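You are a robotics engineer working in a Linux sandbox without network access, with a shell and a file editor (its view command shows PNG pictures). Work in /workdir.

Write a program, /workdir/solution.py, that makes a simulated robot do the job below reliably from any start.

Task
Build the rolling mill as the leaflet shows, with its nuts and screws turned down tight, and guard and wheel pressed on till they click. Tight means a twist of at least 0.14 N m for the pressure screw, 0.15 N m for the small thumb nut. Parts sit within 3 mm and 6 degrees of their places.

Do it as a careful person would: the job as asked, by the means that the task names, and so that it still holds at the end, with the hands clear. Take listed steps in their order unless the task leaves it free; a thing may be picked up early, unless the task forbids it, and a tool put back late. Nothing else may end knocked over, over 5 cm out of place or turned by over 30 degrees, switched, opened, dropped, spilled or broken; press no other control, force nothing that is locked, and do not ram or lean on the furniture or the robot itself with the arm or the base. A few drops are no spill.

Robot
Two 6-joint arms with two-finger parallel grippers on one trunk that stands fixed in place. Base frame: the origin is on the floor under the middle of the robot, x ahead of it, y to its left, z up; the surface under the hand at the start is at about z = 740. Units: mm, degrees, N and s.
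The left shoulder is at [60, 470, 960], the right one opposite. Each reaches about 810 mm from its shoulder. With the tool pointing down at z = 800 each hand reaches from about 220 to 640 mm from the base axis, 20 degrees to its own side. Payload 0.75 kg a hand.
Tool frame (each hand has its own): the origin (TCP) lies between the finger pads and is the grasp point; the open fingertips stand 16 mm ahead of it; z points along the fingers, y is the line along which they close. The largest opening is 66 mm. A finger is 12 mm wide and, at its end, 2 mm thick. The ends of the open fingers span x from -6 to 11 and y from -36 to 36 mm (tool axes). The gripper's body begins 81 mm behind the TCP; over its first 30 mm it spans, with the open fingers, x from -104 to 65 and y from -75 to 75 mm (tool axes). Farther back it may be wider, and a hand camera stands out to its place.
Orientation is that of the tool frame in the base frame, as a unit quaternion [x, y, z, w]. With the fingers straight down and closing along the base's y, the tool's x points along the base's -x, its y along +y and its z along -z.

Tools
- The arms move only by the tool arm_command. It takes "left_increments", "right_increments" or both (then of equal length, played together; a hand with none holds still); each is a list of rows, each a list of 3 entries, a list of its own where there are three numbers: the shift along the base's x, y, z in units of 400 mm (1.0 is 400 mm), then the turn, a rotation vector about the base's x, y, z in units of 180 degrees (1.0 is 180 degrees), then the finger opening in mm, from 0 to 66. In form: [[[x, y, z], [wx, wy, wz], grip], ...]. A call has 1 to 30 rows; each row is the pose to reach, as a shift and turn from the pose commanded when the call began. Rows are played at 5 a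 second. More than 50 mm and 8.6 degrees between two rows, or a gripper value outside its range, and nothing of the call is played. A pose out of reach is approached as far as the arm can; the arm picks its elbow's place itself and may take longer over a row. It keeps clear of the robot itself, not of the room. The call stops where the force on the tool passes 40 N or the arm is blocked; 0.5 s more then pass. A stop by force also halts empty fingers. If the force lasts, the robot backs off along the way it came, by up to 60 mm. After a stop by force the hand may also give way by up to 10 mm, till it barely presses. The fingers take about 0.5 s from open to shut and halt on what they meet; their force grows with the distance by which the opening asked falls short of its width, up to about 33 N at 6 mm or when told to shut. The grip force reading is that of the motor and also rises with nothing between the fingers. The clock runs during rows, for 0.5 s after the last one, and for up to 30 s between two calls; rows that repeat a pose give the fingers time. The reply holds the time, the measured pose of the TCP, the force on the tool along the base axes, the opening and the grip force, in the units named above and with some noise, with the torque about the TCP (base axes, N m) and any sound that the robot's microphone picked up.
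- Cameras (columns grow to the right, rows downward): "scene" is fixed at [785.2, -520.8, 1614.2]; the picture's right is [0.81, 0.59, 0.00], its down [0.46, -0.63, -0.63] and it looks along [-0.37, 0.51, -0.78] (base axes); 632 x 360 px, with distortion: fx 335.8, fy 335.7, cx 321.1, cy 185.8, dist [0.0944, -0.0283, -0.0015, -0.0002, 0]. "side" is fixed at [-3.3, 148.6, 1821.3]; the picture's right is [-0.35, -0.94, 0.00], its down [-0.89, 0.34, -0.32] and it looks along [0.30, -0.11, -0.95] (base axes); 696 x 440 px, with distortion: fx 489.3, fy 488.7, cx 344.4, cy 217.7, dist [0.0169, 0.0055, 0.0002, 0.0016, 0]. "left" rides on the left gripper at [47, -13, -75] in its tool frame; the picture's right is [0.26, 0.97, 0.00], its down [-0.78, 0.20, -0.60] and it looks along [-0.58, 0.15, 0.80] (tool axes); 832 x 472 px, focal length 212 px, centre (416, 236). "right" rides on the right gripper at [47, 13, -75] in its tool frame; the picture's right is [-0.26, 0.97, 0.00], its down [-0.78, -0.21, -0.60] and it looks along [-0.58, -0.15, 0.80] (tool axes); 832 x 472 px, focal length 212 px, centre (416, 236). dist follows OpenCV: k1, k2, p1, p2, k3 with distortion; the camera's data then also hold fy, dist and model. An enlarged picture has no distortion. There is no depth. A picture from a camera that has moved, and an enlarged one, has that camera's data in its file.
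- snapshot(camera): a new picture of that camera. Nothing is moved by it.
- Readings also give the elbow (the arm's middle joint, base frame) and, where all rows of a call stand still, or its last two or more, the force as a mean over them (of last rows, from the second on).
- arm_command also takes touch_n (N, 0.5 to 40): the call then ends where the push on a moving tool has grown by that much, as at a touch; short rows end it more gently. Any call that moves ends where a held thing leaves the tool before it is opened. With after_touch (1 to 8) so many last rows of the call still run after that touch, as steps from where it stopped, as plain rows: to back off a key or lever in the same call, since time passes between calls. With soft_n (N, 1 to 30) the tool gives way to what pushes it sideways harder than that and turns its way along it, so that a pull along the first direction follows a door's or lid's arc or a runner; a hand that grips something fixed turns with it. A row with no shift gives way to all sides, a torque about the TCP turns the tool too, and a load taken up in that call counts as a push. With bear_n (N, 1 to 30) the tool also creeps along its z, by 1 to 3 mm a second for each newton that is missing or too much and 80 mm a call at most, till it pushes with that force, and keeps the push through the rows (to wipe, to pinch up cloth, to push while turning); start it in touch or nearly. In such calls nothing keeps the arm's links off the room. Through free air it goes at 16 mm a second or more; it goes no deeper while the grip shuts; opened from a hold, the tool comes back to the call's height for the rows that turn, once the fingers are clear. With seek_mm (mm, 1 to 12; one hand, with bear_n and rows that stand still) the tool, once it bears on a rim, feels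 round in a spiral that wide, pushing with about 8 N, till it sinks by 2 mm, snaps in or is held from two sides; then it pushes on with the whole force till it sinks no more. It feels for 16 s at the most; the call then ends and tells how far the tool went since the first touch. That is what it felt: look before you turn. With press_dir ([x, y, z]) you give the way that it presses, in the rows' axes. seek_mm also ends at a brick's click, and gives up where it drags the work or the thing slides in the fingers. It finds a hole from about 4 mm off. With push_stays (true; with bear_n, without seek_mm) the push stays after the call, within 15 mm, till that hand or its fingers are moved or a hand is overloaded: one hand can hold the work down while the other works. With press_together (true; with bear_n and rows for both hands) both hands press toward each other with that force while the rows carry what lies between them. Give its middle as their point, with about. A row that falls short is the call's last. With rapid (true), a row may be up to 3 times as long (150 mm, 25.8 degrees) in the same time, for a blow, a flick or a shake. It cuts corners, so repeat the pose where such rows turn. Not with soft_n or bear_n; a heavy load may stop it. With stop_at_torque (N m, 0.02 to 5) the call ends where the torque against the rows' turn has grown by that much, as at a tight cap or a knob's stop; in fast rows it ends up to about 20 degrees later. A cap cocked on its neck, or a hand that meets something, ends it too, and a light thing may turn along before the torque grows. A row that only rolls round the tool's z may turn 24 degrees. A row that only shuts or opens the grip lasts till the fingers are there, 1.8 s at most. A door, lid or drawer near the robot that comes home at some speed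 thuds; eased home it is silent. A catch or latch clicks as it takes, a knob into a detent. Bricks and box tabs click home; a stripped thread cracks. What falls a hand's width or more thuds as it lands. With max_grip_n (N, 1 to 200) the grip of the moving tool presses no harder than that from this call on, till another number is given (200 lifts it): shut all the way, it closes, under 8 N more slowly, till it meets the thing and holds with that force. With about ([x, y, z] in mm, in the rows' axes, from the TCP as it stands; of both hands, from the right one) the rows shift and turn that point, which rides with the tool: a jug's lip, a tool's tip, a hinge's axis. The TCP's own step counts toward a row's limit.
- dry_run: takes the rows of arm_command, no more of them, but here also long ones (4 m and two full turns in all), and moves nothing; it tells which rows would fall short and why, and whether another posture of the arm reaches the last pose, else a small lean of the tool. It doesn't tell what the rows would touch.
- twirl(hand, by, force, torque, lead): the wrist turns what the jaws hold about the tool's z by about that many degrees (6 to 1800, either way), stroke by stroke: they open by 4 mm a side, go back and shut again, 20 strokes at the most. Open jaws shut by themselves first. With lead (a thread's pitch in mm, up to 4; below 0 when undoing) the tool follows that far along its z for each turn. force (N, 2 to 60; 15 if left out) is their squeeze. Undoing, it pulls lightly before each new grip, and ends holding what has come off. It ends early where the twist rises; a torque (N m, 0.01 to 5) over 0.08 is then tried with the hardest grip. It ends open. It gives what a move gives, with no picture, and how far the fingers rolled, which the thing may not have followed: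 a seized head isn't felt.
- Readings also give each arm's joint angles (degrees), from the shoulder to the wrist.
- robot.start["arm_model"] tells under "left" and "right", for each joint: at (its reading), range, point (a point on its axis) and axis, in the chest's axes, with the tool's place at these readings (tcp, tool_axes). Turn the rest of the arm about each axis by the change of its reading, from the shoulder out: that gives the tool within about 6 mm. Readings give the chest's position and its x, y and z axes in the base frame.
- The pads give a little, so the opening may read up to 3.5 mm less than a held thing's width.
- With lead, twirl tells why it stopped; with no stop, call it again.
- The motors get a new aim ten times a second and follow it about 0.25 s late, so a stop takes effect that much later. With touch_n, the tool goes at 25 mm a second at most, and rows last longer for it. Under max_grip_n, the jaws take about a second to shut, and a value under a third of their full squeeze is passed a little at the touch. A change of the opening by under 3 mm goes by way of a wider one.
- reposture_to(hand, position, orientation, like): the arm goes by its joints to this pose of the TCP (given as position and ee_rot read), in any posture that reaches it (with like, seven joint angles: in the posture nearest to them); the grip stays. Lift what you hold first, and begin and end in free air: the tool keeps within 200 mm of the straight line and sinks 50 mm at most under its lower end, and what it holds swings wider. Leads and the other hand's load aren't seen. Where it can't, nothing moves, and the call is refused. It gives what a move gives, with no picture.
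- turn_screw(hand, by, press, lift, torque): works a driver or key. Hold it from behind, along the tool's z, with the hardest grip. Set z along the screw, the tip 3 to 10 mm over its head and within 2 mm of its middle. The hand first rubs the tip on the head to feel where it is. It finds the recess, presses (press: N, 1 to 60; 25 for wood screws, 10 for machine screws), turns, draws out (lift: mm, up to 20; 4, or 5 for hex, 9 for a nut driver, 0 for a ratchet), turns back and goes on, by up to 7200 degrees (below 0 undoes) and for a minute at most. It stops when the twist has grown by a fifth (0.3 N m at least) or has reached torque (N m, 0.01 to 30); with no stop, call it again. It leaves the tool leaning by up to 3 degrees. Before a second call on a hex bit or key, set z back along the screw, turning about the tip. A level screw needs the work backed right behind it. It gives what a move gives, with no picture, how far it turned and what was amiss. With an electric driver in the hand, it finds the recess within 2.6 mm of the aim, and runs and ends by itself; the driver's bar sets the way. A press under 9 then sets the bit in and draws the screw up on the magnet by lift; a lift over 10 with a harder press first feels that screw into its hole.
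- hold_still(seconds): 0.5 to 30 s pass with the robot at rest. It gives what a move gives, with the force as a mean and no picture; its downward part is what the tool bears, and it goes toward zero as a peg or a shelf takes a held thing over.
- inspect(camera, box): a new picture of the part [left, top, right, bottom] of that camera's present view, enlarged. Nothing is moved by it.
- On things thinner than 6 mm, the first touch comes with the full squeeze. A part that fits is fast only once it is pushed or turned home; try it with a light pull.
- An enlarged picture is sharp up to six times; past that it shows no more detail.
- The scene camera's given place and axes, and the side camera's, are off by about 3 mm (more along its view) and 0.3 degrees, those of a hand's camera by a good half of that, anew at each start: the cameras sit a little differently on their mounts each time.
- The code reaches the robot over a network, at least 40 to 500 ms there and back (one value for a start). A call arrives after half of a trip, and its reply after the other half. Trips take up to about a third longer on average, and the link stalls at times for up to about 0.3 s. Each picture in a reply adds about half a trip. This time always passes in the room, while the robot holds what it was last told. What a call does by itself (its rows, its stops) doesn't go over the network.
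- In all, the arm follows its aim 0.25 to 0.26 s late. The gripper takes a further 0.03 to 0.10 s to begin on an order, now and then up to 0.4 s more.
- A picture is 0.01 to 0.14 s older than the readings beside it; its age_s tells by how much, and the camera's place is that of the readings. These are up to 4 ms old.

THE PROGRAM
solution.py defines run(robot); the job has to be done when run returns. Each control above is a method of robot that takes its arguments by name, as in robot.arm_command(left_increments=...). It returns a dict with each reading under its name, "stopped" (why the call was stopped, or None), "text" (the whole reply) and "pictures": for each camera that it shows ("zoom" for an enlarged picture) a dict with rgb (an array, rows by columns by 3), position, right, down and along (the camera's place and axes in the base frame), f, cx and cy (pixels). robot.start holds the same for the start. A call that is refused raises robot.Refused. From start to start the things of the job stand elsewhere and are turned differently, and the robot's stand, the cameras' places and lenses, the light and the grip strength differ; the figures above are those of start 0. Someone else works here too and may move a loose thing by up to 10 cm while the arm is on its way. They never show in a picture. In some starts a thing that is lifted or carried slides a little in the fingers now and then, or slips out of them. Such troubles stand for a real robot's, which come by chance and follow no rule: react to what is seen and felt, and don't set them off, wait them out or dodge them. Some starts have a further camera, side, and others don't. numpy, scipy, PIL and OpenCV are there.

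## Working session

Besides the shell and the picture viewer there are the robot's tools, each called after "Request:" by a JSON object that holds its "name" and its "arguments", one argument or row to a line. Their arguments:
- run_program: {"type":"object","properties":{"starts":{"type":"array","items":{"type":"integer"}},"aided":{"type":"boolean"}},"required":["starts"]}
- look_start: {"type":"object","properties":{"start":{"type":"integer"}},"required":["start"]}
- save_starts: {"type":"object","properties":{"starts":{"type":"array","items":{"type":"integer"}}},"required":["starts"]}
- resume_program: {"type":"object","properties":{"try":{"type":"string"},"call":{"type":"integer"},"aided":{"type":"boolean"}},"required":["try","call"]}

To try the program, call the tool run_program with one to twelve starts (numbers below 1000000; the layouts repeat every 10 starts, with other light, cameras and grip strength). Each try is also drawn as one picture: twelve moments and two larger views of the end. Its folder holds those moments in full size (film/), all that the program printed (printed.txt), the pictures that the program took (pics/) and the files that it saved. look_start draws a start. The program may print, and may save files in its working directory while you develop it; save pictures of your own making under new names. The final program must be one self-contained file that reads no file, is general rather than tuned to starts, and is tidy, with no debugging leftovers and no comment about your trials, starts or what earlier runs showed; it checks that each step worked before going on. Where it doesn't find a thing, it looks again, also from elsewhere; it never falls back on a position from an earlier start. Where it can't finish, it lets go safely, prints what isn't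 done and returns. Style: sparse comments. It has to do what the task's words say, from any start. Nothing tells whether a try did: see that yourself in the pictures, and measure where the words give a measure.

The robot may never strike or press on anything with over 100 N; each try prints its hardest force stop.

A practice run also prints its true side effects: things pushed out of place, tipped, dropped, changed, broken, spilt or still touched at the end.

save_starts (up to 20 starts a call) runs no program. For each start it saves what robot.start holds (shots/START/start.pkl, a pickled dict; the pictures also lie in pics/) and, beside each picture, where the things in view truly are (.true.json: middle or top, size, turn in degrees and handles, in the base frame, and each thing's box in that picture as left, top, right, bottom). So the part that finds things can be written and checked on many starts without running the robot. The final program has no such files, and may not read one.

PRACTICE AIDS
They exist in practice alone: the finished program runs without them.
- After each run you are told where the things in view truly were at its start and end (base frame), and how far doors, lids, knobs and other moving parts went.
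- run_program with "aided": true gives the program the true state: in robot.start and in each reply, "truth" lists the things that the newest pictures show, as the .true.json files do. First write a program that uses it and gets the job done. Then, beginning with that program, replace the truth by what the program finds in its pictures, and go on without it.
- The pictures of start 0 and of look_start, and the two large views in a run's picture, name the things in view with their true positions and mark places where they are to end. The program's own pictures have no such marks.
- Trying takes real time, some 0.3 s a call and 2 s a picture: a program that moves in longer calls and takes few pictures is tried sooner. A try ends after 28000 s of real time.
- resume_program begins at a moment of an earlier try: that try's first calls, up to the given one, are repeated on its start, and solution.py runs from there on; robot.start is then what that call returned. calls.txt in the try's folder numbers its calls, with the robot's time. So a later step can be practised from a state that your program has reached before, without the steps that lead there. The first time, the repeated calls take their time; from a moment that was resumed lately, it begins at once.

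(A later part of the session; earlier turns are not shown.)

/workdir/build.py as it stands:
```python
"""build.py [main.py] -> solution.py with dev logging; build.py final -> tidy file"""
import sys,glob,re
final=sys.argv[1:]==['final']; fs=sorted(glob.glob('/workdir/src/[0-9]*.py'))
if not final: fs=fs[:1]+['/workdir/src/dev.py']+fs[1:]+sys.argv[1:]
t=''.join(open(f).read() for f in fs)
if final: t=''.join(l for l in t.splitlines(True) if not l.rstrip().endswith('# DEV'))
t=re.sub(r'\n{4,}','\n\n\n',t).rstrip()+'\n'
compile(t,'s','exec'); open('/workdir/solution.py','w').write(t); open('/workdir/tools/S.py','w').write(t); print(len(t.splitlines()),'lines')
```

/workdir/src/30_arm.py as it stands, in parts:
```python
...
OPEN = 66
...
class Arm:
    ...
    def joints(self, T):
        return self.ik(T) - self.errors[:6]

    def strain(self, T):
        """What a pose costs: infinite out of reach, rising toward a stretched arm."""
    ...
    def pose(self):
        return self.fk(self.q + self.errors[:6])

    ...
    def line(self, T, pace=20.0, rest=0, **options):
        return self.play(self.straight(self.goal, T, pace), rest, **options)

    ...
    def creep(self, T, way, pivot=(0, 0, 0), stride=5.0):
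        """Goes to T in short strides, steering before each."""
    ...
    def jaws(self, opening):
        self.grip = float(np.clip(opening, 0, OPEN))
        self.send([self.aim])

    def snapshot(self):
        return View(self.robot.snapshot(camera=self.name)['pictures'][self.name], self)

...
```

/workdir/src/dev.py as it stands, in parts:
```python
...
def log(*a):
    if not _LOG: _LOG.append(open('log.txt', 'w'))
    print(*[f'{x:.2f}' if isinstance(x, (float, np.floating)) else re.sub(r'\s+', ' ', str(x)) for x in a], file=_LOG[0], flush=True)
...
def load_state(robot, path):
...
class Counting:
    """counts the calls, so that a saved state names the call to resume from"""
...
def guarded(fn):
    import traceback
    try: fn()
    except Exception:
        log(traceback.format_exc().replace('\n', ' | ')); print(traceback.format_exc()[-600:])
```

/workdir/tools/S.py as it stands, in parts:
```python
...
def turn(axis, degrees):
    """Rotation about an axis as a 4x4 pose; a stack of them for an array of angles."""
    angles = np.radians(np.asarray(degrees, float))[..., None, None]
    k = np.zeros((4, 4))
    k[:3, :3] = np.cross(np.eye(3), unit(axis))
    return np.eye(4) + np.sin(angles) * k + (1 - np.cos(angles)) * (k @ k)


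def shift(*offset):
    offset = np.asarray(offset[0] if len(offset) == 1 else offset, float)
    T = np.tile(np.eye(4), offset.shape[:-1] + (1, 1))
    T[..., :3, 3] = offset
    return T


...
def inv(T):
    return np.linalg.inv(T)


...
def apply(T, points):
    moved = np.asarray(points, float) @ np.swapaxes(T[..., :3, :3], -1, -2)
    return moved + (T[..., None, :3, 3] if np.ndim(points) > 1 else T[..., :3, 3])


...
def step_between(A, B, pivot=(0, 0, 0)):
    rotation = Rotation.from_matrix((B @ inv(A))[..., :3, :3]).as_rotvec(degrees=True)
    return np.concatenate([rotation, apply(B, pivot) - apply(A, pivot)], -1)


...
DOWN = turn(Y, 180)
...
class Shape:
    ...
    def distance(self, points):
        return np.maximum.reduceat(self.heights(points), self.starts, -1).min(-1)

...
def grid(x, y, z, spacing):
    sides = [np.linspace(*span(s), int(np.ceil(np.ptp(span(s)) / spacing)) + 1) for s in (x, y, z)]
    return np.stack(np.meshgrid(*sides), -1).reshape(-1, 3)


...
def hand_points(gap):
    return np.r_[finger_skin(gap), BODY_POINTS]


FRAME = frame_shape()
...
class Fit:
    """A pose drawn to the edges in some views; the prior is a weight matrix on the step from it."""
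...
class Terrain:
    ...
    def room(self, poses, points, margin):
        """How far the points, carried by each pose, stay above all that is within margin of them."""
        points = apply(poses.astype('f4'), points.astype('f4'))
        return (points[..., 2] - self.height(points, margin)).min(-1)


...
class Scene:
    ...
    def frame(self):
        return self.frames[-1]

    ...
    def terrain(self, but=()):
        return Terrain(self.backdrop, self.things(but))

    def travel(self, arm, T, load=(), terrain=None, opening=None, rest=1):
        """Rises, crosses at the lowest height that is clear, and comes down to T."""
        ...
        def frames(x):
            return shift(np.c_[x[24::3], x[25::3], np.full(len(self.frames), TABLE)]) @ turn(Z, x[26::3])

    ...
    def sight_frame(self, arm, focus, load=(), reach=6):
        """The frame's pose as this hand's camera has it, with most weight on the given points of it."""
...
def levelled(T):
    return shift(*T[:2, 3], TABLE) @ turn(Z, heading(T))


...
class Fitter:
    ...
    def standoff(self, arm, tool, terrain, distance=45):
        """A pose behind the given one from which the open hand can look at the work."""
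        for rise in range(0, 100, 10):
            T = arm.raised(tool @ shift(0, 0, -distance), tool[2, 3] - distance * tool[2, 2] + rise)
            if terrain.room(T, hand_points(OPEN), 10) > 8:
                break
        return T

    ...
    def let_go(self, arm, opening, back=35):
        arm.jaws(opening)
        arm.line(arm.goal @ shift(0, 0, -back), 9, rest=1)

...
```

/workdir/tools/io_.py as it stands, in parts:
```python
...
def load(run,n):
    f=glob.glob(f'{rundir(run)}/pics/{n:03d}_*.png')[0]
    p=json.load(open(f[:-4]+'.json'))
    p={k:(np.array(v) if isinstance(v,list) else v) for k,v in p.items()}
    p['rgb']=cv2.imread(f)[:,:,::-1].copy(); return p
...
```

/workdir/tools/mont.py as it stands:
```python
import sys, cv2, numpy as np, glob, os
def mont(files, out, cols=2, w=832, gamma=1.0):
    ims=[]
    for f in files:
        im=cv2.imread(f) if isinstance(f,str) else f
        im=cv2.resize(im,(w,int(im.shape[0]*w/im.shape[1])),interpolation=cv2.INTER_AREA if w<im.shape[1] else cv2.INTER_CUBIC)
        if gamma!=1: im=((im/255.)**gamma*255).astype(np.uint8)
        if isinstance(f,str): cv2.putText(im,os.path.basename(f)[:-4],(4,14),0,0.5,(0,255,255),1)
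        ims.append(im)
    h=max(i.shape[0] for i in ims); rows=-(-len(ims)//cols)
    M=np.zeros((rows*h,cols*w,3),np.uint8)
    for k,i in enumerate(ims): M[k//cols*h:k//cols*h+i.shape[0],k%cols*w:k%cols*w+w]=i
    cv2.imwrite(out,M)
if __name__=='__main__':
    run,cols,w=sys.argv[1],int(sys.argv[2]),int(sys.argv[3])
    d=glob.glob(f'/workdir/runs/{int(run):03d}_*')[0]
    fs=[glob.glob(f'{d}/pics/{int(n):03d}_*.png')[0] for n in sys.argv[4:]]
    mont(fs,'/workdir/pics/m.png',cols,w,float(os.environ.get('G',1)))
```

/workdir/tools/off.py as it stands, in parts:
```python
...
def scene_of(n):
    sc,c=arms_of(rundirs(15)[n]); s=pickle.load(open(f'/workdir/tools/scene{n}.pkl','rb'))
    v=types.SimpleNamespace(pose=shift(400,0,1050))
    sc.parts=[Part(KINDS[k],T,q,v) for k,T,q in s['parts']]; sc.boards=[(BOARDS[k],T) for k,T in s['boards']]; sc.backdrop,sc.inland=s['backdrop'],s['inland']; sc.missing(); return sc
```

```bash
cd /workdir; tools/L 21 | sed 's/\([0-9]\.[0-9]\)[0-9]/\1/g'
```

```text
haul 22.5 stay [163.9] right [347.0 -51.0] 89.0 tilt 22.0 0.9 []
 frame 0.8 0.6 [ 0.7 -0.3 0.3 -0.2 1.2 1.3]
 creep [ 0.1 -0.1 -0.1 -1.2 -0.5 1.8] [ -7.8 -11.7 3.9]
 creep [ 0.1 -0.0 0.2 -0.1 0.4 1.4] [ -8.8 -13. 4.2]
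 creep [ 0.0 0.0 0.1 -0.1 -0.0 0.9] [ -7.3 -12.6 5. ]
 creep [ 0.1 0.0 -0.1 -0.0 1.3 2.5] [ -8.8 -13.7 5.8]
LIFT 0 1 27.8 25.1
4 lag [ 0.2 -0.1 2.4] F [ 9. 14.4 -6.2] frame [ 0.0 0.2 -0.0 -0.9 0.0 -0.1] slip [-0.1 -0.8 2.3] 27.8
8 lag [-0.0 -0.3 2.8] F [16.3 20.1 -9.4] frame [ 0.0 0.1 -0.0 -1.0 -0.0 -0.0] slip [-0.2 -0.7 2.4] 27.8
12 lag [-0.2 -0.4 3.0] F [ 17.7 14.1 -14. ] frame [ 0.1 0.1 -0.0 -1. -0.0 0.0] slip [-0.2 -0.6 2.4] 27.8
16 lag [-0.5 -0.7 3.3] F [ 24.6 22.5 -14.3] frame [ 0.1 0.2 0.0 -1.3 -0.2 0.1] slip [-0.1 -0.5 2.5] 27.8
20 lag [-2.5 -2.0 3.4] F [ 26.7 22.5 -13.2] frame [ 0.1 0.2 0.7 -2.6 -1.1 0.2 ] slip [-0.1 0.1 2.7] 27.8
24 lag [-4.7 -2.6 3.7] F [ 26.1 20.2 -15.2] frame [ 0.1 0.1 0.9 -3.4 -1.4 0.2] slip [-0.1 1.3 3.2] 28.0
28 lag [-8.2 -3.3 4.4] F [ 27.8 20. -13.1] frame [ 0.1 0.1 1.2 -4.1 -1.4 0.4] slip [-0.1 4. 4.0] 28.2
32 lag [-10.8 -3.3 4.9] F [ 26.3 18.8 -11.6] frame [ 0.1 0.1 1.1 -4.4 -1.8 0.1 ] slip [-0.2 6.5 4.6] 28.2
36 lag [-15.0 -3.5 5.5] F [ 26. 18.2 -12.3] frame [ 0.0 0.1 1.1 -4.7 -1.7 0.2] slip [-0.2 10.4 5.0] 28.0
40 lag [-21.6 -3.7 5.8] F [ 23.4 14.1 -11.7] frame [ 0.0 0.0 1.2 -5.0 -1.6 0.2] slip [-0.1 16.9 5.4 ] 27.8
STOP right 427.8 stopped in row 3 (right hand): the held thing left the tool; the commanded pose is now the measured one [-1.6 -4.5 -0.8]
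44 lag [-42.9 1.9 3.8] F [-1.6 -4.5 -0.8] frame [ 0.7 7.2 3.5 -14.4 -4.4 -2.3] slip [12.7 32.0 -6.0] 0.0
 frame 0.8 0.6 [ 0.7 -0.3 -1.0 8.9 2.5 1.4]
 creep [ 1.0 0.1 -1.1 0.9 3.1 5.5] [ -7.2 -13.6 2.7]
 creep [ 0.8 0.3 -1.2 -0.3 1.5 5.9] [-2.8 -5.1 4.1]
 creep [-0.3 0.9 -1.4 -2.9 -2.0 1.0] [ -7.3 -12.3 4.6]
 creep [ 0.0 0.3 -0.6 -2.1 -0.0 2.2 ] [ -6.4 -10.6 5.4]
LIFT 6 -1 28.0 25.3
4 lag [-1.6 -0.3 2.4] F [ -1.8 2.1 -17.9] frame [ 0.0 0.1 -0.0 -0.6 -0.3 -0.1] slip [-0.1 0.8 2.5] 27.8
8 lag [-1.4 -0.2 2.3] F [-9.1 -4.3 -1.6] frame [ 0.0 0.1 -0.0 -0.4 -0.2 -0.3] slip [-0.1 0.8 2.5] 27.8
12 lag [-1.2 -0.0 2.4] F [-16.5 -16.6 1.7] frame [ 0.0 0.1 -0.0 -0.3 -0.1 -0.4] slip [-0.0 0.8 2.5] 27.8
16 lag [-1.0 0.0 2.3] F [-21.1 -18.9 4.1] frame [ 0.0 0.1 -0.0 -0.4 0.0 -0.3] slip [-0.0 0.6 2.5] 27.8
20 lag [-0.7 0.2 2.1] F [-27. -23. 8.] frame [ 0. 0.1 -0.0 -0.5 0.1 -0.5] slip [0.0 0.4 2.4] 28.0
STOP right 452.8 stopped in row 2 (right hand): the force on the tool passed its limit at 40 N (the readings are from after the stop); the commanded pose is now the measured one [2.3 5.4 5.9]
24 lag [-0.8 0.1 2.2] F [2.3 5.4 5.9] frame [ 0.0 0.1 -0.0 -0.6 -0.1 -0.2] slip [0.1 0.3 2.5] 28.2
 settle [ 1.8 -0.7 0.1 2.2 5.8 10.7]
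 frame 0.8 0.6 [ 0.7 -0.3 0.0 0.6 -0.2 1.3]
 creep [-0.3 0.0 -0.1 0.5 -0.4 -0.0] [ -7.8 -10.7 4.7]
 creep [ 0.3 -0.0 -0.3 0.6 0.0 0.2] [-5.9 -7.5 4.5]
 creep [ 0.1 0.1 -0.4 -0.6 -0.9 0.2 ] [ -6.2 -10.5 4.8]
 creep [ 0.2 0.0 0.0 -1.1 0.1 2.4 ] [ -9.6 -12.6 8.1]
STOP right 468.3 stopped in row 1 (right hand): the force on the tool passed its limit at 40 N (the readings are from after the stop); the commanded pose is now the measured one [ 0.5 0.7 -0.4]
LIFT 6 1 31.5 0.0
4 lag [-0.5 -0.8 2.8] F [ 8.2 6.4 -24.6] frame [ 0.1 0.2 0.0 -1.2 -0.4 0.0] slip [-0.1 -0.5 2.4] 27.8
8 lag [-1.4 -1.8 2.9] F [ 16.9 18.5 -23.7] frame [ 0.0 0.2 0.5 -2.0 -1.1 0.0] slip [-0.1 -0.3 2.7] 27.8
12 lag [-2.2 -2.7 3.4] F [ 22.2 20.5 -25.2] frame [ 0.1 0.1 0.9 -2.4 -1.6 0.1] slip [-0.1 -0.0 3.0] 27.8
16 lag [-4.3 -3.4 4.6] F [ 22.6 21.2 -22.2] frame [ 0.1 0.1 1.3 -3.1 -2.1 0.2] slip [-0.0 1.1 4.2] 28.0
20 lag [-5.5 -4.0 5.8] F [ 22.9 20.2 -21.3] frame [ 0.0 0.1 1.3 -3.6 -2.0 0.3] slip [-0.0 2.4 5.3] 28.0
24 lag [-8.1 -4.2 7.1] F [ 23.8 17.2 -21.4] frame [ 0.0 0.2 1.3 -4.0 -2.5 0.0] slip [-0.1 4.5 6.9] 28.2
28 lag [-10.2 -4.8 8.7] F [ 25.2 18.3 -19.9] frame [-0. 0.1 1.4 -4.6 -2.6 0.1] slip [-0.1 6.1 8.2 ] 28.2
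32 lag [-15.1 -5.1 10.5] F [ 21.3 14.7 -18.4] frame [-0. 0.1 1.4 -5.1 -2.8 0.1] slip [-0.1 10.4 10.5 ] 28.2
36 lag [-16.4 -5.2 11.3] F [ 24.7 16.5 -16.3] frame [ 0.0 0.1 1.4 -5.0 -2.8 0.0] slip [-0.1 11.4 10.9] 28.2
40 lag [-21.1 -5.4 13.1] F [ 23. 13. -15.4] frame [-0.0 0.0 1.3 -5.2 -2.6 0.1] slip [-0. 16.2 12.7] 27.8
STOP right 485.4 stopped in row 3 (right hand): the held thing left the tool; the commanded pose is now the measured one [-2.9 -5.5 -0.1]
44 lag [-40.1 4.5 17.9] F [-2.9 -5.5 -0.1] frame [ 1.9 8.3 4.8 -12.3 -1.4 -4.9] slip [17.1 33.5 8.6] 0.0
 frame 0.8 0.6 [ 0.8 -0.2 -2.6 7.2 1.3 1.5]
 creep [ 0.9 0.3 -1.0 -1.4 2.3 6.7] [ -6.7 -13.1 2.1]
 creep [ 0.4 0.7 -1.0 -0.9 -1.0 4.3] [ -6.7 -10.8 4.4]
 creep [ 0.3 0.8 -1.0 -2.0 -0.3 1.8] [ -7.2 -12. 4.1]
 creep [ 0.4 0.2 -0.9 -1.8 -0.1 2.2] [ -8. -11.9 8.1]
LIFT 11 -1 28.0 24.8
4 lag [-1.2 -1.1 2.7 ] F [ 0.5 2.5 -19.4] frame [ 0. 0.1 0.1 -1.4 -0.7 -0.3] slip [-0.1 0.0 2.6] 27.8
8 lag [-1.1 -1.1 2.5] F [ -9.9 -10.7 -5.1] frame [-0.0 0.2 0.2 -1.4 -0.7 -0.6] slip [-0.1 -0.0 2.7] 27.8
12 lag [-1.1 -1.0 2.6] F [-15.8 -14.1 -3.4] frame [-0.0 0.1 0.2 -1.1 -0.8 -0.6] slip [-0.0 -0.1 2.8] 27.8
16 lag [-0.9 -0.9 2.5] F [-20.2 -19.1 0.5] frame [-0.0 0.1 0.2 -1.3 -0.7 -0.5] slip [ 0. -0.3 2.8] 28.0
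20 lag [-0.6 -1. 2.5] F [-26.5 -23.3 4.1] frame [-0.0 0.1 0.2 -0.9 -0.7 -0.6] slip [ 0.0 -0.4 2.8] 28.0
24 lag [ 0.8 -0.5 2.0] F [-29.8 -24.3 6.5] frame [-0.0 0.1 0.1 -1.1 -0.4 -0.6] slip [ 0.0 -1.7 2.6 ] 28.2
STOP right 511.3 stopped in row 2 (right hand): the force on the tool passed its limit at 40 N (the readings are from after the stop); the commanded pose is now the measured one [-1.6 -4.1 0.4]
28 lag [ 1.0 -0.7 2.2] F [-1.6 -4.1 0.4] frame [-0. 0.1 0.2 -1.4 -0.9 -0.1] slip [ 0.2 -2.2 2.5] 28.2
 settle [ 1.6 -0.6 0.0 1.7 5.1 11.9]
 frame 0.8 0.6 [ 0.7 -0.3 0.1 0.7 -0.1 1.4]
 creep [ 0.1 -0.1 -0.3 1.7 0.3 -0.0] [ -6. -12.2 5.3]
 creep [ 0. -0.0 -0.1 0.2 -0.1 -0.5 ] [ -7.4 -11. 4.9]
 creep [ 0. -0.0 -0.1 -0.6 0.8 0.4] [ -7.1 -11.7 4.2]
 creep [ 0.0 -0.0 0.2 -0.5 0.5 2.1] [ -7. -11.9 8.2]
LIFT 11 1 27.8 24.8
4 lag [-0.3 -1.0 2.8] F [ 15.5 20. -21.8] frame [ 0.0 0.2 0.2 -1.6 -1.0 -0.2] slip [-0.0 -0.8 2.5] 27.8
8 lag [-1.9 -3.0 3.1] F [ 19.6 21.7 -19.1] frame [ 0.0 0.2 1.0 -2.5 -1.7 -0.0] slip [ 0. -0.5 2.9 ] 28.0
12 lag [-2.6 -4.0 3.5] F [ 22.1 23.3 -22.2] frame [ 0.0 0.2 1.4 -3.1 -2.5 -0.2] slip [ 0.0 -0.2 3.2] 28.0
16 lag [-4.4 -5.0 4.3] F [ 22.1 18.6 -21.4] frame [ 0.0 0.1 1.9 -4.1 -3.1 0.1] slip [0.0 0.6 4.0] 28.2
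20 lag [-7.1 -5.7 5.5] F [ 24.1 20.8 -20.1] frame [ 0.0 0.2 1.9 -4.8 -3.2 -0.0] slip [0.0 2.5 5.3] 28.2
24 lag [-10.4 -6.5 7.0] F [ 20.4 13. -18.9] frame [-0.0 0.1 2.0 -5.9 -3.9 -0.1] slip [0. 4.9 6.8] 28.2
28 lag [-11.1 -6.7 7.4] F [ 25.2 17.6 -19.6] frame [-0.0 0.1 2.0 -5.9 -3.9 0.0] slip [0.0 5.3 7.1] 28.2
32 lag [-14.0 -7.1 8.7] F [ 24.3 15.5 -16.8] frame [ 0. 0.1 1.9 -6.5 -3.7 0.1] slip [0.0 8.2 8.4] 28.2
36 lag [-17.6 -7.6 9.8] F [ 26.7 15.5 -15.2] frame [ 0.0 0.1 1.9 -6.7 -4.1 0.1] slip [ 0.0 11.0 9.6] 28.2
40 lag [-20.2 -7.6 10.6] F [ 23.9 13. -14.6] frame [ 0.0 0.0 1.9 -6.9 -4.1 0.0] slip [ 0.1 13.4 10.5] 28.2
44 lag [-24.5 -8.3 11.6] F [ 23.5 12.7 -12.3] frame [ 0.0 0.0 1.9 -7.2 -4.2 0.1] slip [ 0.2 17.6 11.6] 28.0
```

```bash
cd /workdir; ls runs | sed 's/_start.*//' | uniq -c | tr '\n' ' '; grep -l -i "drag\|pull" runs/01[0-4]*/printed.txt runs/01[0-4]*/log.txt runs/00*/printed.txt 2>/dev/null; for r in 010 011 012 013 014; do ls -d runs/${r}_*; done
```

```text
      1 002       1 003       1 004       1 005       2 006       1 007      10 008       1 009       1 010       1 011       1 012       1 013       1 014      10 015       1 016       1 017       1 018       1 019      10 020       1 021 runs/010_start6
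runs/011_start3
runs/012_start3
runs/013_start3
runs/014_start3
```

```bash
cd /workdir; for r in 011 012 013 014; do echo == $r; ls runs/${r}_* | tr '\n' ' '; done; cat mains/m4.py; tail -n 30 runs/014_start3/log.txt | cut -c1-200
```

```text
== 011
calls.txt film film.png pics printed.txt solution.py == 012
calls.txt film film.png out.pkl pics printed.txt solution.py == 013
calls.txt film film.png log.txt pics printed.txt solution.py == 014
calls.txt film film.png log.txt pics printed.txt solution.py 

def run(robot):
    sc=Scene(robot)
    for arm in sc.arms: sc.park(arm)
    spots=[(480,30),(400,30),(580,30)]
    for arm in sc.arms:
        sc.find_frame(arm,spots); sc.calibrate(arm); spots=[sc.frame[:2,3]]+spots
    for arm in sc.arms[::-1]:
        for x,pitch in((420,0),(300,0),(490,14),(500,32)):
            sc.travel(arm,shift(x,-270*arm.sign,995)@turn(Y,-pitch)@DOWN,rest=2); v=arm.snapshot()
            W=v.ground(np.dstack(np.mgrid[:472,:832][::-1]),TABLE+8)
            clear=grown(v.silhouette((v.fingers,v.tool)),4)==0
            if x==420:
                h=hues(v,1)[clear&(abs(W[...,0]-480)<140)&(abs(W[...,1])<560)]; arm.table_hue=np.median(h[(h[:,0]<0.03)&(h[:,1]>-.12)],0)
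            m=colours(v); ok=clear&(W[...,0]>230)&(W[...,0]<800)&(abs(W[...,1]+270*arm.sign)<450)
            done=np.zeros((472,832),bool)
            for c in('red','copper','brass','grey'):
                for b in blobs(m[c]*ok,12):
                    px=np.argwhere(b)[:,::-1]; s=v.scale(v.ground(px.mean(0),TABLE+10)); area=len(px)/s/s
                    if not 90<area<12000 or done[b].all() or not grown(b,-1).any(): continue
                    z=arm.zoom(np.r_[px-14*s,px+14*s]); a=v.project(z.ground(np.array([[40,40],[790,430]]),TABLE)).astype(int); done[a[0,1]:a[1,1],a[0,0]:a[1,0]]=True
    keep('cal',dict(errors=[a.errors for a in sc.arms],mount=[a.given_mount for a in sc.arms],frame=sc.frame,sight=sc.sightings,trace=TRACE,hue=[a.table_hue for a in sc.arms]))
(350, -50, 910) 0 1.50 trim [-0.04 0. 0. 0.28 0.48 -0.45]
  [2. 1.8] [0.4 0.1] [-1.1 0.6] [-0. 0.1] down [ 0.01 -0.16 0.15 -0.85 -1.2 -2.6 ] [-0. 0.13 0.48 0.04 -0.27 -0.01]
  [0.3 0.8] [0.5 0.5] [-0.4 -0.5] [-0.3 -0.4] [1. 1.5] down [ 0.11 -0.4 -0.26 -0.27 -0.56 -0.4 ] [ 0.01 -0.06 0.05 -0.03 -0.21 0.02]
  [-2.8 2. ] [0. 0.6] [-0.2 0.4] [-1.4 -1.3] [-0.6 -0.5] down [ 1.2 0.33 -0.01 -0.93 0.85 1.6 ] [-0.05 0.11 -0.1 0.37 0.06 -0.13]
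(370, -20, 910) 25 1.50 trim [-0.2 -0.25 -0.16 0.54 0.43 -0.66]
  [-0.1 2.3] [-0.4 0.9] [ 0.3 -1. ] [ 0.6 -0.3] [-0.4 0.6] down [ 1.09 -0.01 -0.14 0.72 0.47 1.21] [-0.09 0.27 0.2 0.13 -0.09 -0.21]
  [-0.7 -1. ] [0.3 0.4] [0.3 0.3] [0.3 0.5] [0.2 0.6] down [ 0.87 -0.2 -0.04 -0.43 -0.93 -0.5 ] [ 0.02 -0.04 0.04 -0.05 0.01 0.16]
  [1.2 0.7] [-0.4 -0.2] [1.3 1.5] [-0.4 -0.7] [ 0.1 -0.4] down [ 1.56 -0.74 -0.04 -0.47 -0.45 -0.59] [-0.04 0.02 0.05 0.12 0.17 -0.11]
(350, -80, 910) 0 0.70 trim [-0.2 -0.1 -0.16 0.46 0.28 -0.44]
  [-0.4 1.3] [-0.4 0.6] [ 0.8 -1.2] [-0.3 -0.1] [ 0.1 -0.2] down [ 0.25 0.44 0.31 -0.62 0.37 1.2 ] [-0.07 0.09 0.23 0.3 -0.18 -0.31]
  [0.8 1.1] [0.5 0.6] [-0.5 -0.8] [ 0. -0.7] [0.4 0.6] down [ 0.38 -0.16 -0.27 0.44 -0.74 1.2 ] [ 0.01 0.01 0.09 -0.23 -0.02 0.23]
  [-0.6 1.2] [ 1.9 -0.7] [0.6 0.1] [-0.6 -0.2] [0.2 0.5] down [ 0.48 -0.1 -0.11 -0.17 -0.24 1.3 ] [ 0.01 0.07 0.08 0. -0.15 0.01]
(430, 20, 910) 45 1.50 trim [-0.21 -0.14 0.12 0.92 -0.05 -0.99]
  [-0.7 2.3] [-0.8 -0.1] [ 1. -1.2] [-1.8 1.3] [1.9 0.2] down [-0.11 0.29 0.09 -0.67 0.49 1.75] [ 0.01 0.2 -0.04 -0.71 -0.32 0.69]
  [ 1.4 -0.5] [-2.2 -0.2] [-0.6 -0.6] [ 1.8 -0.9] [0.9 0. ] down [ 0.21 -0.13 -0.53 1.28 -0.33 2.95] [ 0.07 0.1 0.02 -0.46 -0.22 0.57]
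  [-2.2 2.7] [-0.7 0.4] [-0.1 0.2] down [ 0.61 0.41 -0.14 -0.58 0.71 3.95] [ 0.1 0. -0.04 0.05 0.1 0.22]
(330, -50, 910) 0 3 trim [-0.19 0.32 -0.23 0.6 0.87 -0.76]
  [2.3 1.3] [-0. -0.] down [-0.1 0.05 -0.28 0.09 -0.53 -1. ] [-0.04 -0.04 0.2 0. -0.17 0.32]
  [-1.8 1.2] [-1.6 1.2] [ 0.9 -0.8] [-0.1 0.1] down [ 0.71 0.67 0.08 -0.08 -0.64 -1.2 ] [-0.02 -0.07 0.15 0. -0.07 -0.02]
  [0.6 1.9] [0.2 0.2] down [ 1.38 0.22 -0.18 0.12 0.07 0. ] [-0.02 -0.02 0.01 0.01 -0.11 -0.03]
[57.1, 30.9, 0.0, 73.7, 0.9, 74.2, -71.0]
[57.1, 30.2, 0.0, 73.7, 1.0, 74.4, -72.9]
```

```bash
cd /workdir; for r in 010_start6 011_start3; do echo == $r; sed -n '/^def run/,$p' runs/$r/solution.py | cut -c1-220; tail -n 32 runs/$r/printed.txt | cut -c1-160; done
```

```text
== 010_start6
def run(robot):
    sc=Scene(robot); rng=np.random.default_rng(1)
    sc.unseen=[]
    for arm in sc.arms: sc.park(arm)
    def err(arm): return step_between(arm.goal,arm.pose)
    for arm in sc.arms:
        s=arm.sign
        for p,tilt,spin in (((380,-30*s,890),0,0),((380,-30*s,890),25,90),((450,40*s,880),45,0),((330,-300*s,800),0,60)):
            b=np.degrees(np.arctan2(p[1]-arm.shoulder[1],p[0]-60))
            T=shift(p)@turn(Z,b)@turn(Y,-tilt)@DOWN@turn(Z,spin)
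            sc.travel(arm,shift(0,0,25)@T,rest=2); log(arm.name,p,tilt,'travel',err(arm))
            arm.line(T,6,rest=2); log('  down25',err(arm))
            for k in range(3):
                arm.settle(tolerance=0.01,tries=1); log('  settle',err(arm))
            for k in range(3):
                arm.line(shift(0,0,-4)@arm.goal,4,rest=1); log('  down4',err(arm))
            arm.line(shift(0,0,-25)@arm.goal,6,rest=1); log('  down25',err(arm))
            arm.line(shift(0,0,25)@arm.goal,6,rest=1); log('  up25',err(arm))
            arm.line(shift(0,0,-5)@arm.goal,6,rest=1); log('  down5',err(arm))
            for k in range(3):
                d=np.r_[rng.normal(size=2)*1.2,0]; arm.line(shift(d)@arm.goal,4,rest=1); log('  side',d[:2],err(arm))
                arm.settle(tolerance=0.01,tries=1); log('  settle',err(arm))
            arm.trim*=0
    keep('trace',TRACE)
    try: print(len(open('/workdir/NOTES.md').read()))
    except Exception as e: print(e)
Traceback (most recent call last):
  File "solution.py", line 830, in run
    sc.travel(arm,shift(0,0,25)@T,rest=2); log(arm.name,p,tilt,'travel',err(arm))
    ~~~~~~~~~^^^^^^^^^^^^^^^^^^^^^^^^^^^^
  File "solution.py", line 725, in travel
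    raise Trouble(f'the {arm.name} arm met something on its way')
<run_path>.Trouble: the right arm met something on its way
== 011_start3
def run(robot):
    sc=Scene(robot); out=[]
    for arm in sc.arms: sc.park(arm)
    arm=sc.arms[1]
    def go(aim,rest=0):
        s=step_between(arm.fk(arm.aim),arm.fk(aim))
        arm.read(robot.arm_command(right_increments=[[(s[3:]/400).tolist(),(s[:3]/180).tolist(),66.]]*(1+rest))); arm.aim=aim
        out.append((arm.reply['clock'],aim.copy(),arm.q.copy(),np.array(arm.reply['right_joint angles']),arm.force))
    for p,tilt in (((350,-50,930),0),((420,30,930),35)):
        b=np.degrees(np.arctan2(p[1]-arm.shoulder[1],p[0]-60))
        T=shift(p)@turn(Z,b)@turn(Y,-tilt)@DOWN
        sc.travel(arm,T,rest=3); c=arm.want+lead(arm.want,0)
        amp=np.array([.45,1.9,.9,.45,.6,.45])
        for u in np.r_[-1,np.linspace(-1,1,17),np.linspace(1,-1,17)[1:]]: go(c+u*amp)
        go(c+amp)
        for k in range(4): go(c+amp,4)
        go(c)
        for k in range(3): go(c,9)
        go(c-amp); go(c-amp,4); go(c-amp,4)
    keep('out',out)
    try: print(len(open('/workdir/NOTES.md').read()))
    except Exception as e: print(e)
Traceback (most recent call last):
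  File "solution.py", line 834, in run
    go(c+amp)
    ~~^^^^^^^
  File "solution.py", line 826, in go
    arm.read(robot.arm_command(right_increments=[[(s[3:]/400).tolist(),(s[:3]/180).tolist(),66.]]*(1+rest))); arm.aim=aim
             ~~~~~~~~~~~~~~~~~^^^^^^^^^^^^^^^^^^^^^^^^^^^^^^^^^^^^^^^^^^^^^^^^^^^^^^^^^^^^^^^^^^^^^^^^^^^^^
Refused: row 1 steps farther than a row can; nothing moved
```

```bash
cd /workdir; for r in 007_*  009_*; do :; done; for r in runs/007_* runs/009_*; do echo == $r; sed -n '/^def run/,$p' $r/solution.py | cut -c1-200 | grep -n -i "drag\|pull\|jaws\|force" ; tail -n 22 $r/printed.txt | cut -c1-160; done
```

```text
== runs/007_start5
30:    for i in range(8): L.by([-5,0,0],hold=2,tag='drag')
== runs/009_start15
```

```bash
cd /workdir; sed -n '/^def run/,$p' runs/007_start5/solution.py | cut -c1-200 | tail -22; ls runs/007_start5; grep -n "" runs/007_start5/calls.txt | tail -5 | cut -c1-200; python3 - <<'EOF'
import pickle,glob,numpy as np
np.set_printoptions(linewidth=200,suppress=True,precision=1)
for f in glob.glob('/workdir/runs/007_start5/*.pkl'):
    d=pickle.load(open(f,'rb')); L=d[0] if isinstance(d,tuple) else d
    M=d[1] if isinstance(d,tuple) else []
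    for e in (M or L)[-22:]: print(str(e).replace('\n',' ')[:330])
EOF
```

```text
    R.go([300,-380,1050],DOWN)
    pre=np.array([1,2.5,1.5,1,-1,1.])
    for p,Rm in (([420,90,900],DOWN),([380,300,800],Rz(30)@DOWN),([450,30,900],Rz(-45)@Ry(-25)@DOWN)):
        L.go(np.array(p)+[0,0,40],Rm,tag='far'); qt=L.qof(p,Rm); c=qt+[.2,.4,0,.2,-.1,.3]
        for i in range(4):
            L.play([c-pre*a for a in (1,1,1,.6,.3,.1,0,0,0)]); L.show('re',p,Rm)
            if i==3: break
            c=c+qt-L.q
        for i in range(2): L.play([c]*3); L.show('wait',p,Rm)
        for i in range(3): L.by([0,0,-4],step=4,tag='down')
        L.by([0,0,60])
        L.go(p,Rm,hold=2,tag='plain')
        for i in range(5): L.play([L.qc+qt-L.q]*2); L.show('int',p,Rm)
        L.by([0,0,140 if p[2]<850 else 50])
    Rf=Rz(98); T=np.array([427,41,740])+Rf@[12,0,0]; g=T+Rf@[45.5,31,85]; Rm=Rz(8)@DOWN
    L.grip=40; L.go(g+[0,0,90],Rm,hold=2); L.go(g,Rm,step=15,hold=2); L.play([L.qc+L.qof(g,Rm)-L.q]*2); L.show('g',g,Rm)
    L.grip=0; L.by([0,0,0],hold=4,tag='shut'); log(L.r['text'])
    for i in range(8): L.by([0,0,6],hold=2,tag='lift')
    log(robot.hold_still(seconds=1)['text']); robot.snapshot(camera='left'); robot.inspect(camera='scene',box=[280,100,420,180])
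    L.by([0,0,-48],step=8,hold=2,tag='lower')
    for i in range(8): L.by([-5,0,0],hold=2,tag='drag')
    L.grip=40; L.by([0,0,0],hold=3,tag='open'); L.by([0,0,100])
calls.txt
film
film.png
log.txt
pics
printed.txt
solution.py
94:94 132.8 s arm_command
95:95 134.0 s arm_command
96:96 135.2 s arm_command
97:97 137.1 s arm_command
98:98 138.5 s arm_command
```

```bash
cd /workdir; grep -n "lift\|drag\|shut\|lower" runs/007_start5/log.txt | cut -c1-260 | tail -22
```

```text
67:l shut t 110.9 at [388.06  93.25 824.21] err [-1.31 -0.92  2.93] [-0.48 -0.66 -0.13] qe [ 0.25 -0.8   0.87 -0.2  -0.86  0.2 ] F [-6.7  5.6  1.8] [-0.13, -0.3, 0.05] gap 16.0
90:l lift t 112.2 at [387.96  93.34 824.33] err [-1.41 -0.83 -2.96] [-0.5  -0.55 -0.25] qe [ 0.22 -0.25  1.1  -0.09 -1.58 -0.  ] F [-3.6  1.6 -5. ] [-0.34, -0.46, -0.02] gap 16.0
91:l lift t 113.4 at [387.85  93.42 824.43] err [-1.53 -0.75 -8.85] [-0.4  -0.42 -0.26] qe [ 0.21  0.35  1.24 -0.05 -2.16 -0.04] F [ -3.    2.3 -13. ] [-0.4, -0.59, 0.03] gap 16.0
92:l lift t 114.7 at [386.25  95.55 824.83] err [ -3.12   1.38 -14.45] [ 0.35  0.13 -0.17] qe [ 0.22  0.93  1.35 -0.15 -1.93  0.1 ] F [ -5.7   5.4 -18. ] [-0.64, -0.67, -0.02] gap 16.0
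93:l lift t 115.9 at [384.88  97.29 825.15] err [ -4.49   3.12 -20.13] [ 0.87  0.64 -0.19] qe [ 0.19  1.47  1.56 -0.1  -1.94  0.03] F [ -5.7   3.9 -21.2] [-0.69, -0.68, 0.0] gap 16.0
94:l lift t 117.1 at [383.09  99.22 825.85] err [ -6.29   5.05 -25.43] [ 1.62  1.18 -0.21] qe [ 0.23  2.01  1.7  -0.19 -1.7   0.09] F [ -6.3   7.1 -23.9] [-0.83, -0.43, -0.04] gap 16.0
95:l lift t 118.4 at [382.76  99.98 827.07] err [ -6.62   5.81 -30.22] [ 1.82  1.44 -0.23] qe [ 0.18  2.43  1.93 -0.13 -2.03 -0.01] F [ -3.5   5.1 -26. ] [-0.76, -0.49, 0.0] gap 16.0
96:l lift t 119.6 at [382.1  100.34 829.16] err [ -7.27   6.17 -34.12] [ 2.25  1.72 -0.26] qe [ 0.24  2.9   1.88 -0.2  -1.96  0.05] F [ -1.5   1.6 -27.2] [-0.74, -0.47, -0.03] gap 16.0
97:l lift t 120.8 at [381.96 100.   832.07] err [ -7.41   5.83 -37.22] [ 2.56  1.99 -0.29] qe [ 0.28  3.39  1.64 -0.2  -1.79  0.05] F [ -0.1   0.6 -29.2] [-0.72, -0.47, -0.06] gap 16.0
119:l lower t 125.1 at [382.96 102.95 826.31] err [-6.41  8.78  5.03] [ 1.65  0.83 -0.42] qe [ 0.08 -1.27  1.33 -0.53  1.73 -0.1 ] F [-6.5  9.2 21.2] [0.42, 0.56, -0.14] gap 16.0
120:l drag t 126.4 at [382.89 103.09 826.2 ] err [-1.48  8.92  4.91] [ 1.36  0.45 -0.29] qe [-0.32 -1.    0.82 -0.63  1.49 -0.31] F [-1.8  6.1 20. ] [0.31, 0.61, -0.15] gap 16.0
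121:l drag t 127.6 at [382.63 103.17 826.15] err [3.25 9.   4.86] [ 0.99 -0.29 -0.25] qe [-0.62 -0.93  0.69 -0.98  0.8  -0.41] F [ 4.6  3.4 16.6] [0.21, 0.61, -0.18] gap 16.0
122:l drag t 128.8 at [382.45 103.03 826.11] err [8.07 8.86 4.83] [ 0.81 -0.77 -0.23] qe [-0.93 -0.64  0.14 -1.27  0.61 -0.57] F [ 9.2 -0.2 13.7] [0.12, 0.53, -0.21] gap 16.0
123:l drag t 130.1 at [382.09 103.1  826.08] err [12.72  8.93  4.79] [ 0.43 -1.39 -0.19] qe [-1.27 -0.55 -0.01 -1.53 -0.01 -0.73] F [15.  -3.6 10.3] [0.1, 0.51, -0.18] gap 16.0
124:l drag t 131.3 at [381.92 103.79 825.92] err [17.55  9.62  4.63] [ 0.18 -2.11 -0.05] qe [-1.6  -0.5  -0.07 -1.98 -0.65 -0.68] F [22.1 -9.4  7.6] [0.24, 0.43, -0.21] gap 16.0
125:l drag t 132.8 at [381.54 103.75 825.88] err [22.17  9.58  4.6 ] [ 0.01 -2.59  0.09] qe [-1.92 -0.26 -0.51 -2.3  -0.89 -0.7 ] F [ 28.1 -12.5   5.1] [0.44, 0.26, -0.24] gap 16.0
126:l drag t 134.0 at [381.09 103.6  825.87] err [26.72  9.43  4.59] [-0.4  -2.99  0.23] qe [-2.32 -0.09 -0.8  -2.36 -1.32 -0.91] F [ 32.2 -14.4   2.9] [0.43, 0.25, -0.21] gap 16.0
127:l drag t 135.2 at [377.4  103.79 825.68] err [28.02  9.62  4.39] [-0.48 -2.99  1.17] qe [-2.49 -0.02 -0.9  -2.35 -1.34 -0.13] F [ 33.6 -15.8   3.5] [0.45, 0.19, 0.03] gap 16.0
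```

```bash
cd /workdir
cat > mains/t3.py <<'EOF'


def run(robot):
    f=load_state(Counting(robot),'/workdir/runs/020_start26/surveyed.pkl'); sc=f.scene
    def go():
        arm=sc.arms[0]
        grasp=shift(44,31,64)@turn(Y,50)@DOWN@turn(Z,180)
        for lift,way in ((0,(-1,0,0)),(14,(-1,0,0)),(0,(1,0,0))):
            log(arm.strain(sc.frame@grasp),arm.joints(sc.frame@grasp),(sc.frame@grasp)[:3,:3])
            sc.travel(arm,f.standoff(arm,sc.frame@grasp,sc.terrain()),opening=OPEN,rest=3)
            fit=sc.sight_frame(arm,grasp[:3,3]+grid(40,40,40,99),reach=12)
            T=fit.pose@grasp; arm.grip=42
            arm.line(T@shift(0,0,-32),10,rest=2); arm.creep(T,T[:3,2],stride=11); arm.jaws(0)
            log('LIFT',lift,way,arm.gap,arm.reply[arm.name+'_gripper_force']); F=fit.pose
            for d in range(5,56,5):
                ok=arm.line(shift(d*np.array(way)+lift*Z)@T,7,rest=2)
                v=arm.snapshot(); F=Fit(FRAME,F,[v],6).pose
                log(d,'lag',step_between(T,arm.pose),'F',arm.force,'frame',step_between(fit.pose,F),'slip',(inv(F)@v.tool)[:3,3]-grasp[:3,3],arm.gap)
                if not ok: break
            arm.line(arm.pose,6,rest=1); f.let_go(arm,44); sc.frames.append(levelled(F))
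    guarded(go)
EOF
python3 build.py mains/t3.py; cd tools; python3 - <<'EOF'
from off import *
np.set_printoptions(suppress=True,precision=2)
sc=scene_of(6); g=shift(44,31,64)@turn(Y,50)@DOWN@turn(Z,180)
for sp in (0,180):
  T=sc.frame@g@turn(Z,sp); print(T, sc.arms[0].strain(T), FRAME.distance(apply(g@turn(Z,sp),hand_points(42))).min(), sc.terrain([FRAME]).room(T,hand_points(42),5))
EOF
```

```text
1885 lines
[[  0.     1.    -0.   363.25]
 [  0.64  -0.    -0.77 -15.61]
 [ -0.77  -0.    -0.64 804.  ]
 [  0.     0.     0.     1.  ]] 1.4291457551013167 2.3284683 41.67403417825699
[[ -0.    -1.    -0.   363.25]
 [ -0.64   0.    -0.77 -15.61]
 [  0.77   0.    -0.64 804.  ]
 [  0.     0.     0.     1.  ]] 1.105428531785275 3.75 11.959982097148895
```

Request:
{"name": "resume_program", "arguments": {
  "try": "020_start26",
  "call": 266
}}

```text
start 26: the program ran to its end; ended at 488 s after 87 calls; force stops 1, the hardest at 40 N; side effects: none; picture: runs/022_start26/film.png
truly, at the start (base frame, mm): mill frame middle [398.0, -74.0, 810.0], turned 90.0 degrees; long roller middle [519.0, 212.0, 773.0], turned -2.0 degrees; short roller middle [583.0, 224.0, 773.0], turned -2.0 degrees; half bearing middle [411.0, 129.0, 757.0], turned 173.0 degrees; double bearing middle [407.0, 203.0, 765.0], turned -123.0 degrees; half bearing middle [456.0, 285.0, 757.0], turned -92.0 degrees; feed table middle [483.0, -261.0, 782.0], turned 47.0 degrees; cheek yoke middle [608.0, -229.0, 758.0], turned -173.0 degrees; half bearing middle [511.0, 335.0, 754.0], turned 161.0 degrees; double bearing middle [304.0, 53.0, 756.0], turned -26.0 degrees; half bearing middle [384.0, 287.0, 757.0], turned -92.0 degrees; feed table middle [565.0, -87.0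, 773.0], turned -71.0 degrees; cheek yoke middle [367.0, -420.0, 758.0], turned -111.0 degrees; pressure screw middle [294.0, -347.0, 770.0], turned 147.0 degrees; small thumb nut middle [650.0, -328.0, 747.0], turned 149.0 degrees; small thumb nut middle [483.0, -417.0, 756.0], turned 91.0 degrees
truly, at the end (base frame, mm): mill frame middle [359.0, -43.0, 810.0], turned 106.0 degrees; long roller middle [519.0, 212.0, 773.0], turned -2.0 degrees; short roller middle [583.0, 224.0, 773.0], turned -2.0 degrees; half bearing middle [411.0, 129.0, 757.0], turned 173.0 degrees; double bearing middle [407.0, 203.0, 765.0], turned -123.0 degrees; half bearing middle [456.0, 285.0, 757.0], turned -92.0 degrees; feed table middle [483.0, -261.0, 782.0], turned 47.0 degrees; cheek yoke middle [608.0, -229.0, 758.0], turned -173.0 degrees; half bearing middle [511.0, 335.0, 754.0], turned 161.0 degrees; double bearing middle [304.0, 53.0, 756.0], turned -26.0 degrees; half bearing middle [384.0, 287.0, 757.0], turned -92.0 degrees; feed table middle [565.0, -87.0, 773.0], turned -71.0 degrees; cheek yoke middle [367.0, -420.0, 758.0], turned -111.0 degrees; pressure screw middle [294.0, -347.0, 770.0], turned 147.0 degrees; small thumb nut middle [650.0, -328.0, 747.0], turned 149.0 degrees; small thumb nut middle [483.0, -417.0, 756.0], turned 91.0 degrees
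```

```bash
cd /workdir; tools/L 22 | sed 's/\([0-9]\.[0-9]\)[0-9]/\1/g' | grep -v creep
```

```text
1.458113160721189 [ 46.7 40.4 94.8 87.8 30.1 -115.9] [[ 0. 1. -0. ] [ 0.6 -0. -0.7] [-0.7 -0. -0.6]]
 frame 0.8 0.7 [-0.3 0.0 -0.0 -1.4 -0.3 -0.2]
LIFT 0 (-1, 0, 0) 29.9 25.1
5 lag [-0.1 -0.2 0.5 -0.4 -0.1 0.8] F [ 18.4 -20.6 -14.9] frame [0.8 0.0 0.0 0.1 0.7 0.1] slip [-0.0 -0.1 -0.3] 29.9
10 lag [-0.2 -0.4 1.0 -0.3 0.0 0.7] F [ 23.1 -23. -17. ] frame [ 0.9 0.1 0.1 0.0 0.7 -0.0] slip [ 0.2 -0.1 -0.3] 29.9
15 lag [-0.2 -0.1 1.7 -2.7 1.5 1.2] F [ 24.2 -22.9 -17.5] frame [ 1.0 0.1 1.1 -1.5 2.7 -0.0] slip [ 0.6 -0.1 -0.1] 29.9
20 lag [-0.1 -0.1 2.2 -5.1 3. 1.1] F [ 23.9 -21.1 -17.6] frame [ 0.9 0.1 2.0 -2.8 4.1 0.3] slip [ 0.8 -0.1 0.0] 29.9
25 lag [-0.4 -0.0 2.6 -7.3 3.9 1.3] F [ 24.7 -19.8 -11.5] frame [ 1.0 0.1 2.9 -4.8 5.7 0.1] slip [ 1.0 -0.1 0.1] 29.9
30 lag [ -0.3 0.0 3.1 -10.3 5.8 1.5] F [ 23.6 -18.3 -11.3] frame [ 1.0 0.1 3.9 -7. 7.8 0.2] slip [ 1.3 -0.2 0.3] 30.1
35 lag [ -0.3 0.1 3.5 -13.0 6.7 1.6] F [ 23.5 -15.8 -10.9] frame [ 0.9 0.1 4.8 -8.9 9.1 0.1] slip [ 1.4 -0.3 0.5] 30.1
40 lag [ -0.3 0.1 3.8 -15.8 7.7 1.8] F [ 26.6 -17.9 -9.6] frame [ 0.8 0.1 5.7 -11.5 10.2 0.3 ] slip [ 1.6 -0.3 0.7] 30.1
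45 lag [ -0.2 0.2 4.1 -18.4 8.8 2.2] F [ 27.6 -15.7 -10.7] frame [ 0.2 0.0 6.8 -13.2 11.0 0.6] slip [ 1.6 -0.4 1.0] 30.2
50 lag [ -0.2 0.1 4.4 -21.7 9.4 2.4] F [ 27.8 -14.4 -10.3] frame [ 0.2 -0.0 7.9 -15.6 12.5 0.6] slip [ 1.8 -0.5 1.2 ] 30.4
55 lag [ -0.1 0.1 4.7 -23.6 9.7 2.4] F [ 26. -10.8 -8.4] frame [ 0.2 -0.0 8.6 -16.8 13.0 0.4] slip [ 1.9 -0.5 1.2] 30.4
2.74117811558993 [ 51.0 36.1 104.3 108.8 22.0 -128.7] [[-0.0 0.9 0.1] [ 0.6 0.1 -0.7] [-0.7 -0. -0.6]]
 frame 0.8 0.7 [-0.3 0.0 -0.0 -0.0 0.6 0.1]
LIFT 14 (-1, 0, 0) 29.9 24.8
5 lag [ 1.3 0.4 0.3 -2.2 2.4 1.3] F [ 20. -24.2 -25. ] frame [ 0.3 0.0 -0.0 -1.9 2.8 0.1] slip [-0.4 -0.2 0.5 ] 29.9
10 lag [ 1.4 0.3 0.7 -3.7 4. 1.5] F [ 20.9 -22.4 -24.6] frame [ 0.2 0.0 0.3 -3.3 4.7 0.5] slip [-0.3 -0.2 0.7] 29.9
15 lag [ 1.2 0.3 1.3 -6.1 5.1 1.8] F [ 21.7 -22.3 -23.2] frame [ 0.2 0.0 0.9 -5.1 6.1 0.4] slip [-0.0 -0.2 1.0] 29.9
20 lag [ 1.1 0.3 1.8 -8.3 6.4 2.0] F [ 22.5 -20. -24.2] frame [ 0.2 0.0 1.6 -7.0 7.3 0.4] slip [ 0.1 -0.2 1.2] 29.9
25 lag [ 1.3 0.4 2.1 -10.8 7.6 2.4] F [ 22.5 -17.6 -22.5] frame [ 0.2 0.0 2.2 -9.1 8.9 0.4] slip [ 0.2 -0.3 1.5 ] 29.9
30 lag [ 1.0 0.4 2.6 -13.5 8.5 2.7] F [ 24.1 -18.1 -24.1] frame [ 0.2 0.0 2.9 -11.2 9.9 0.6] slip [ 0.5 -0.3 1.6] 29.9
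35 lag [ 1.1 0.5 2.9 -16.5 9.5 2.8] F [ 23.9 -19.1 -22.7] frame [ 0.2 0.0 3.6 -13.6 11.6 0.5] slip [ 0.7 -0.3 1.9] 30.1
40 lag [ 1.0 0.5 3.2 -19.8 10.7 3.1] F [ 24.4 -17. -23.3] frame [ 0.2 0.0 4.4 -16.3 12.9 0.4] slip [ 0.9 -0.4 2.2] 30.1
45 lag [ 1.0 0.6 3.6 -23.3 11.4 3.6 ] F [ 25.4 -15.3 -22.5] frame [ 0.2 0.0 5.3 -19.4 14.1 0.3] slip [ 1.2 -0.4 2.5] 30.1
50 lag [ 1.0 0.7 4. -27.0 12.3 3.8] F [ 25. -14.6 -22.8] frame [ 0.2 0.0 6.3 -22.1 15.0 0.4] slip [ 1.5 -0.4 2.8] 30.2
55 lag [ 1.3 0.8 4.0 -30.7 12.6 4.0] F [ 22.1 -12.3 -21.1] frame [ 0.1 0.0 7.5 -25.6 16.2 0.6] slip [ 1.6 -0.5 3.1 ] 30.4
4.7129689979821 [ 56.3 32.1 113.1 139.9 17.9 -151.0] [[-0.1 0.9 0.2] [ 0.6 0.2 -0.7] [-0.7 -0. -0.6]]
 frame 0.8 0.7 [-0.3 0.0 -0.0 -0.0 0.5 0.2 ]
LIFT 0 (1, 0, 0) 29.9 25.4
5 lag [ 0.1 0.2 -0.4 0.2 -1.1 0.0] F [-17.2 24.7 14. ] frame [ 0.4 0.1 0.0 0.3 0.1 -0.5] slip [-0.7 -0.3 -0.0] 29.9
10 lag [ 0.2 0.4 -0.7 0.4 -1.3 -0.0] F [-19.2 24.5 14.7] frame [0.1 0.0 0.0 0.6 0. 0.0] slip [-1.1 -0.3 -0.1] 29.9
15 lag [ 0.4 0.6 -1.4 1.2 -2.9 -0.9] F [-22.8 25.1 15.3] frame [ 0.4 0.2 0.0 0.3 0.2 -0.7] slip [-2.9 -0.3 -1.2] 29.9
STOP left 483.3 stopped in row 3 (left hand): the force on the tool passed its limit at 40 N (the readings are from after the stop); the commanded pose is now the measured one [1. 1.8 2.9]
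20 lag [ 0.4 0.6 -1.7 1.3 -4.7 -1.5] F [1. 1.8 2.9] frame [ 0.3 0.1 0.1 0.2 -0.0 -0.0] slip [-4.6 -0.3 -2. ] 29.9
```

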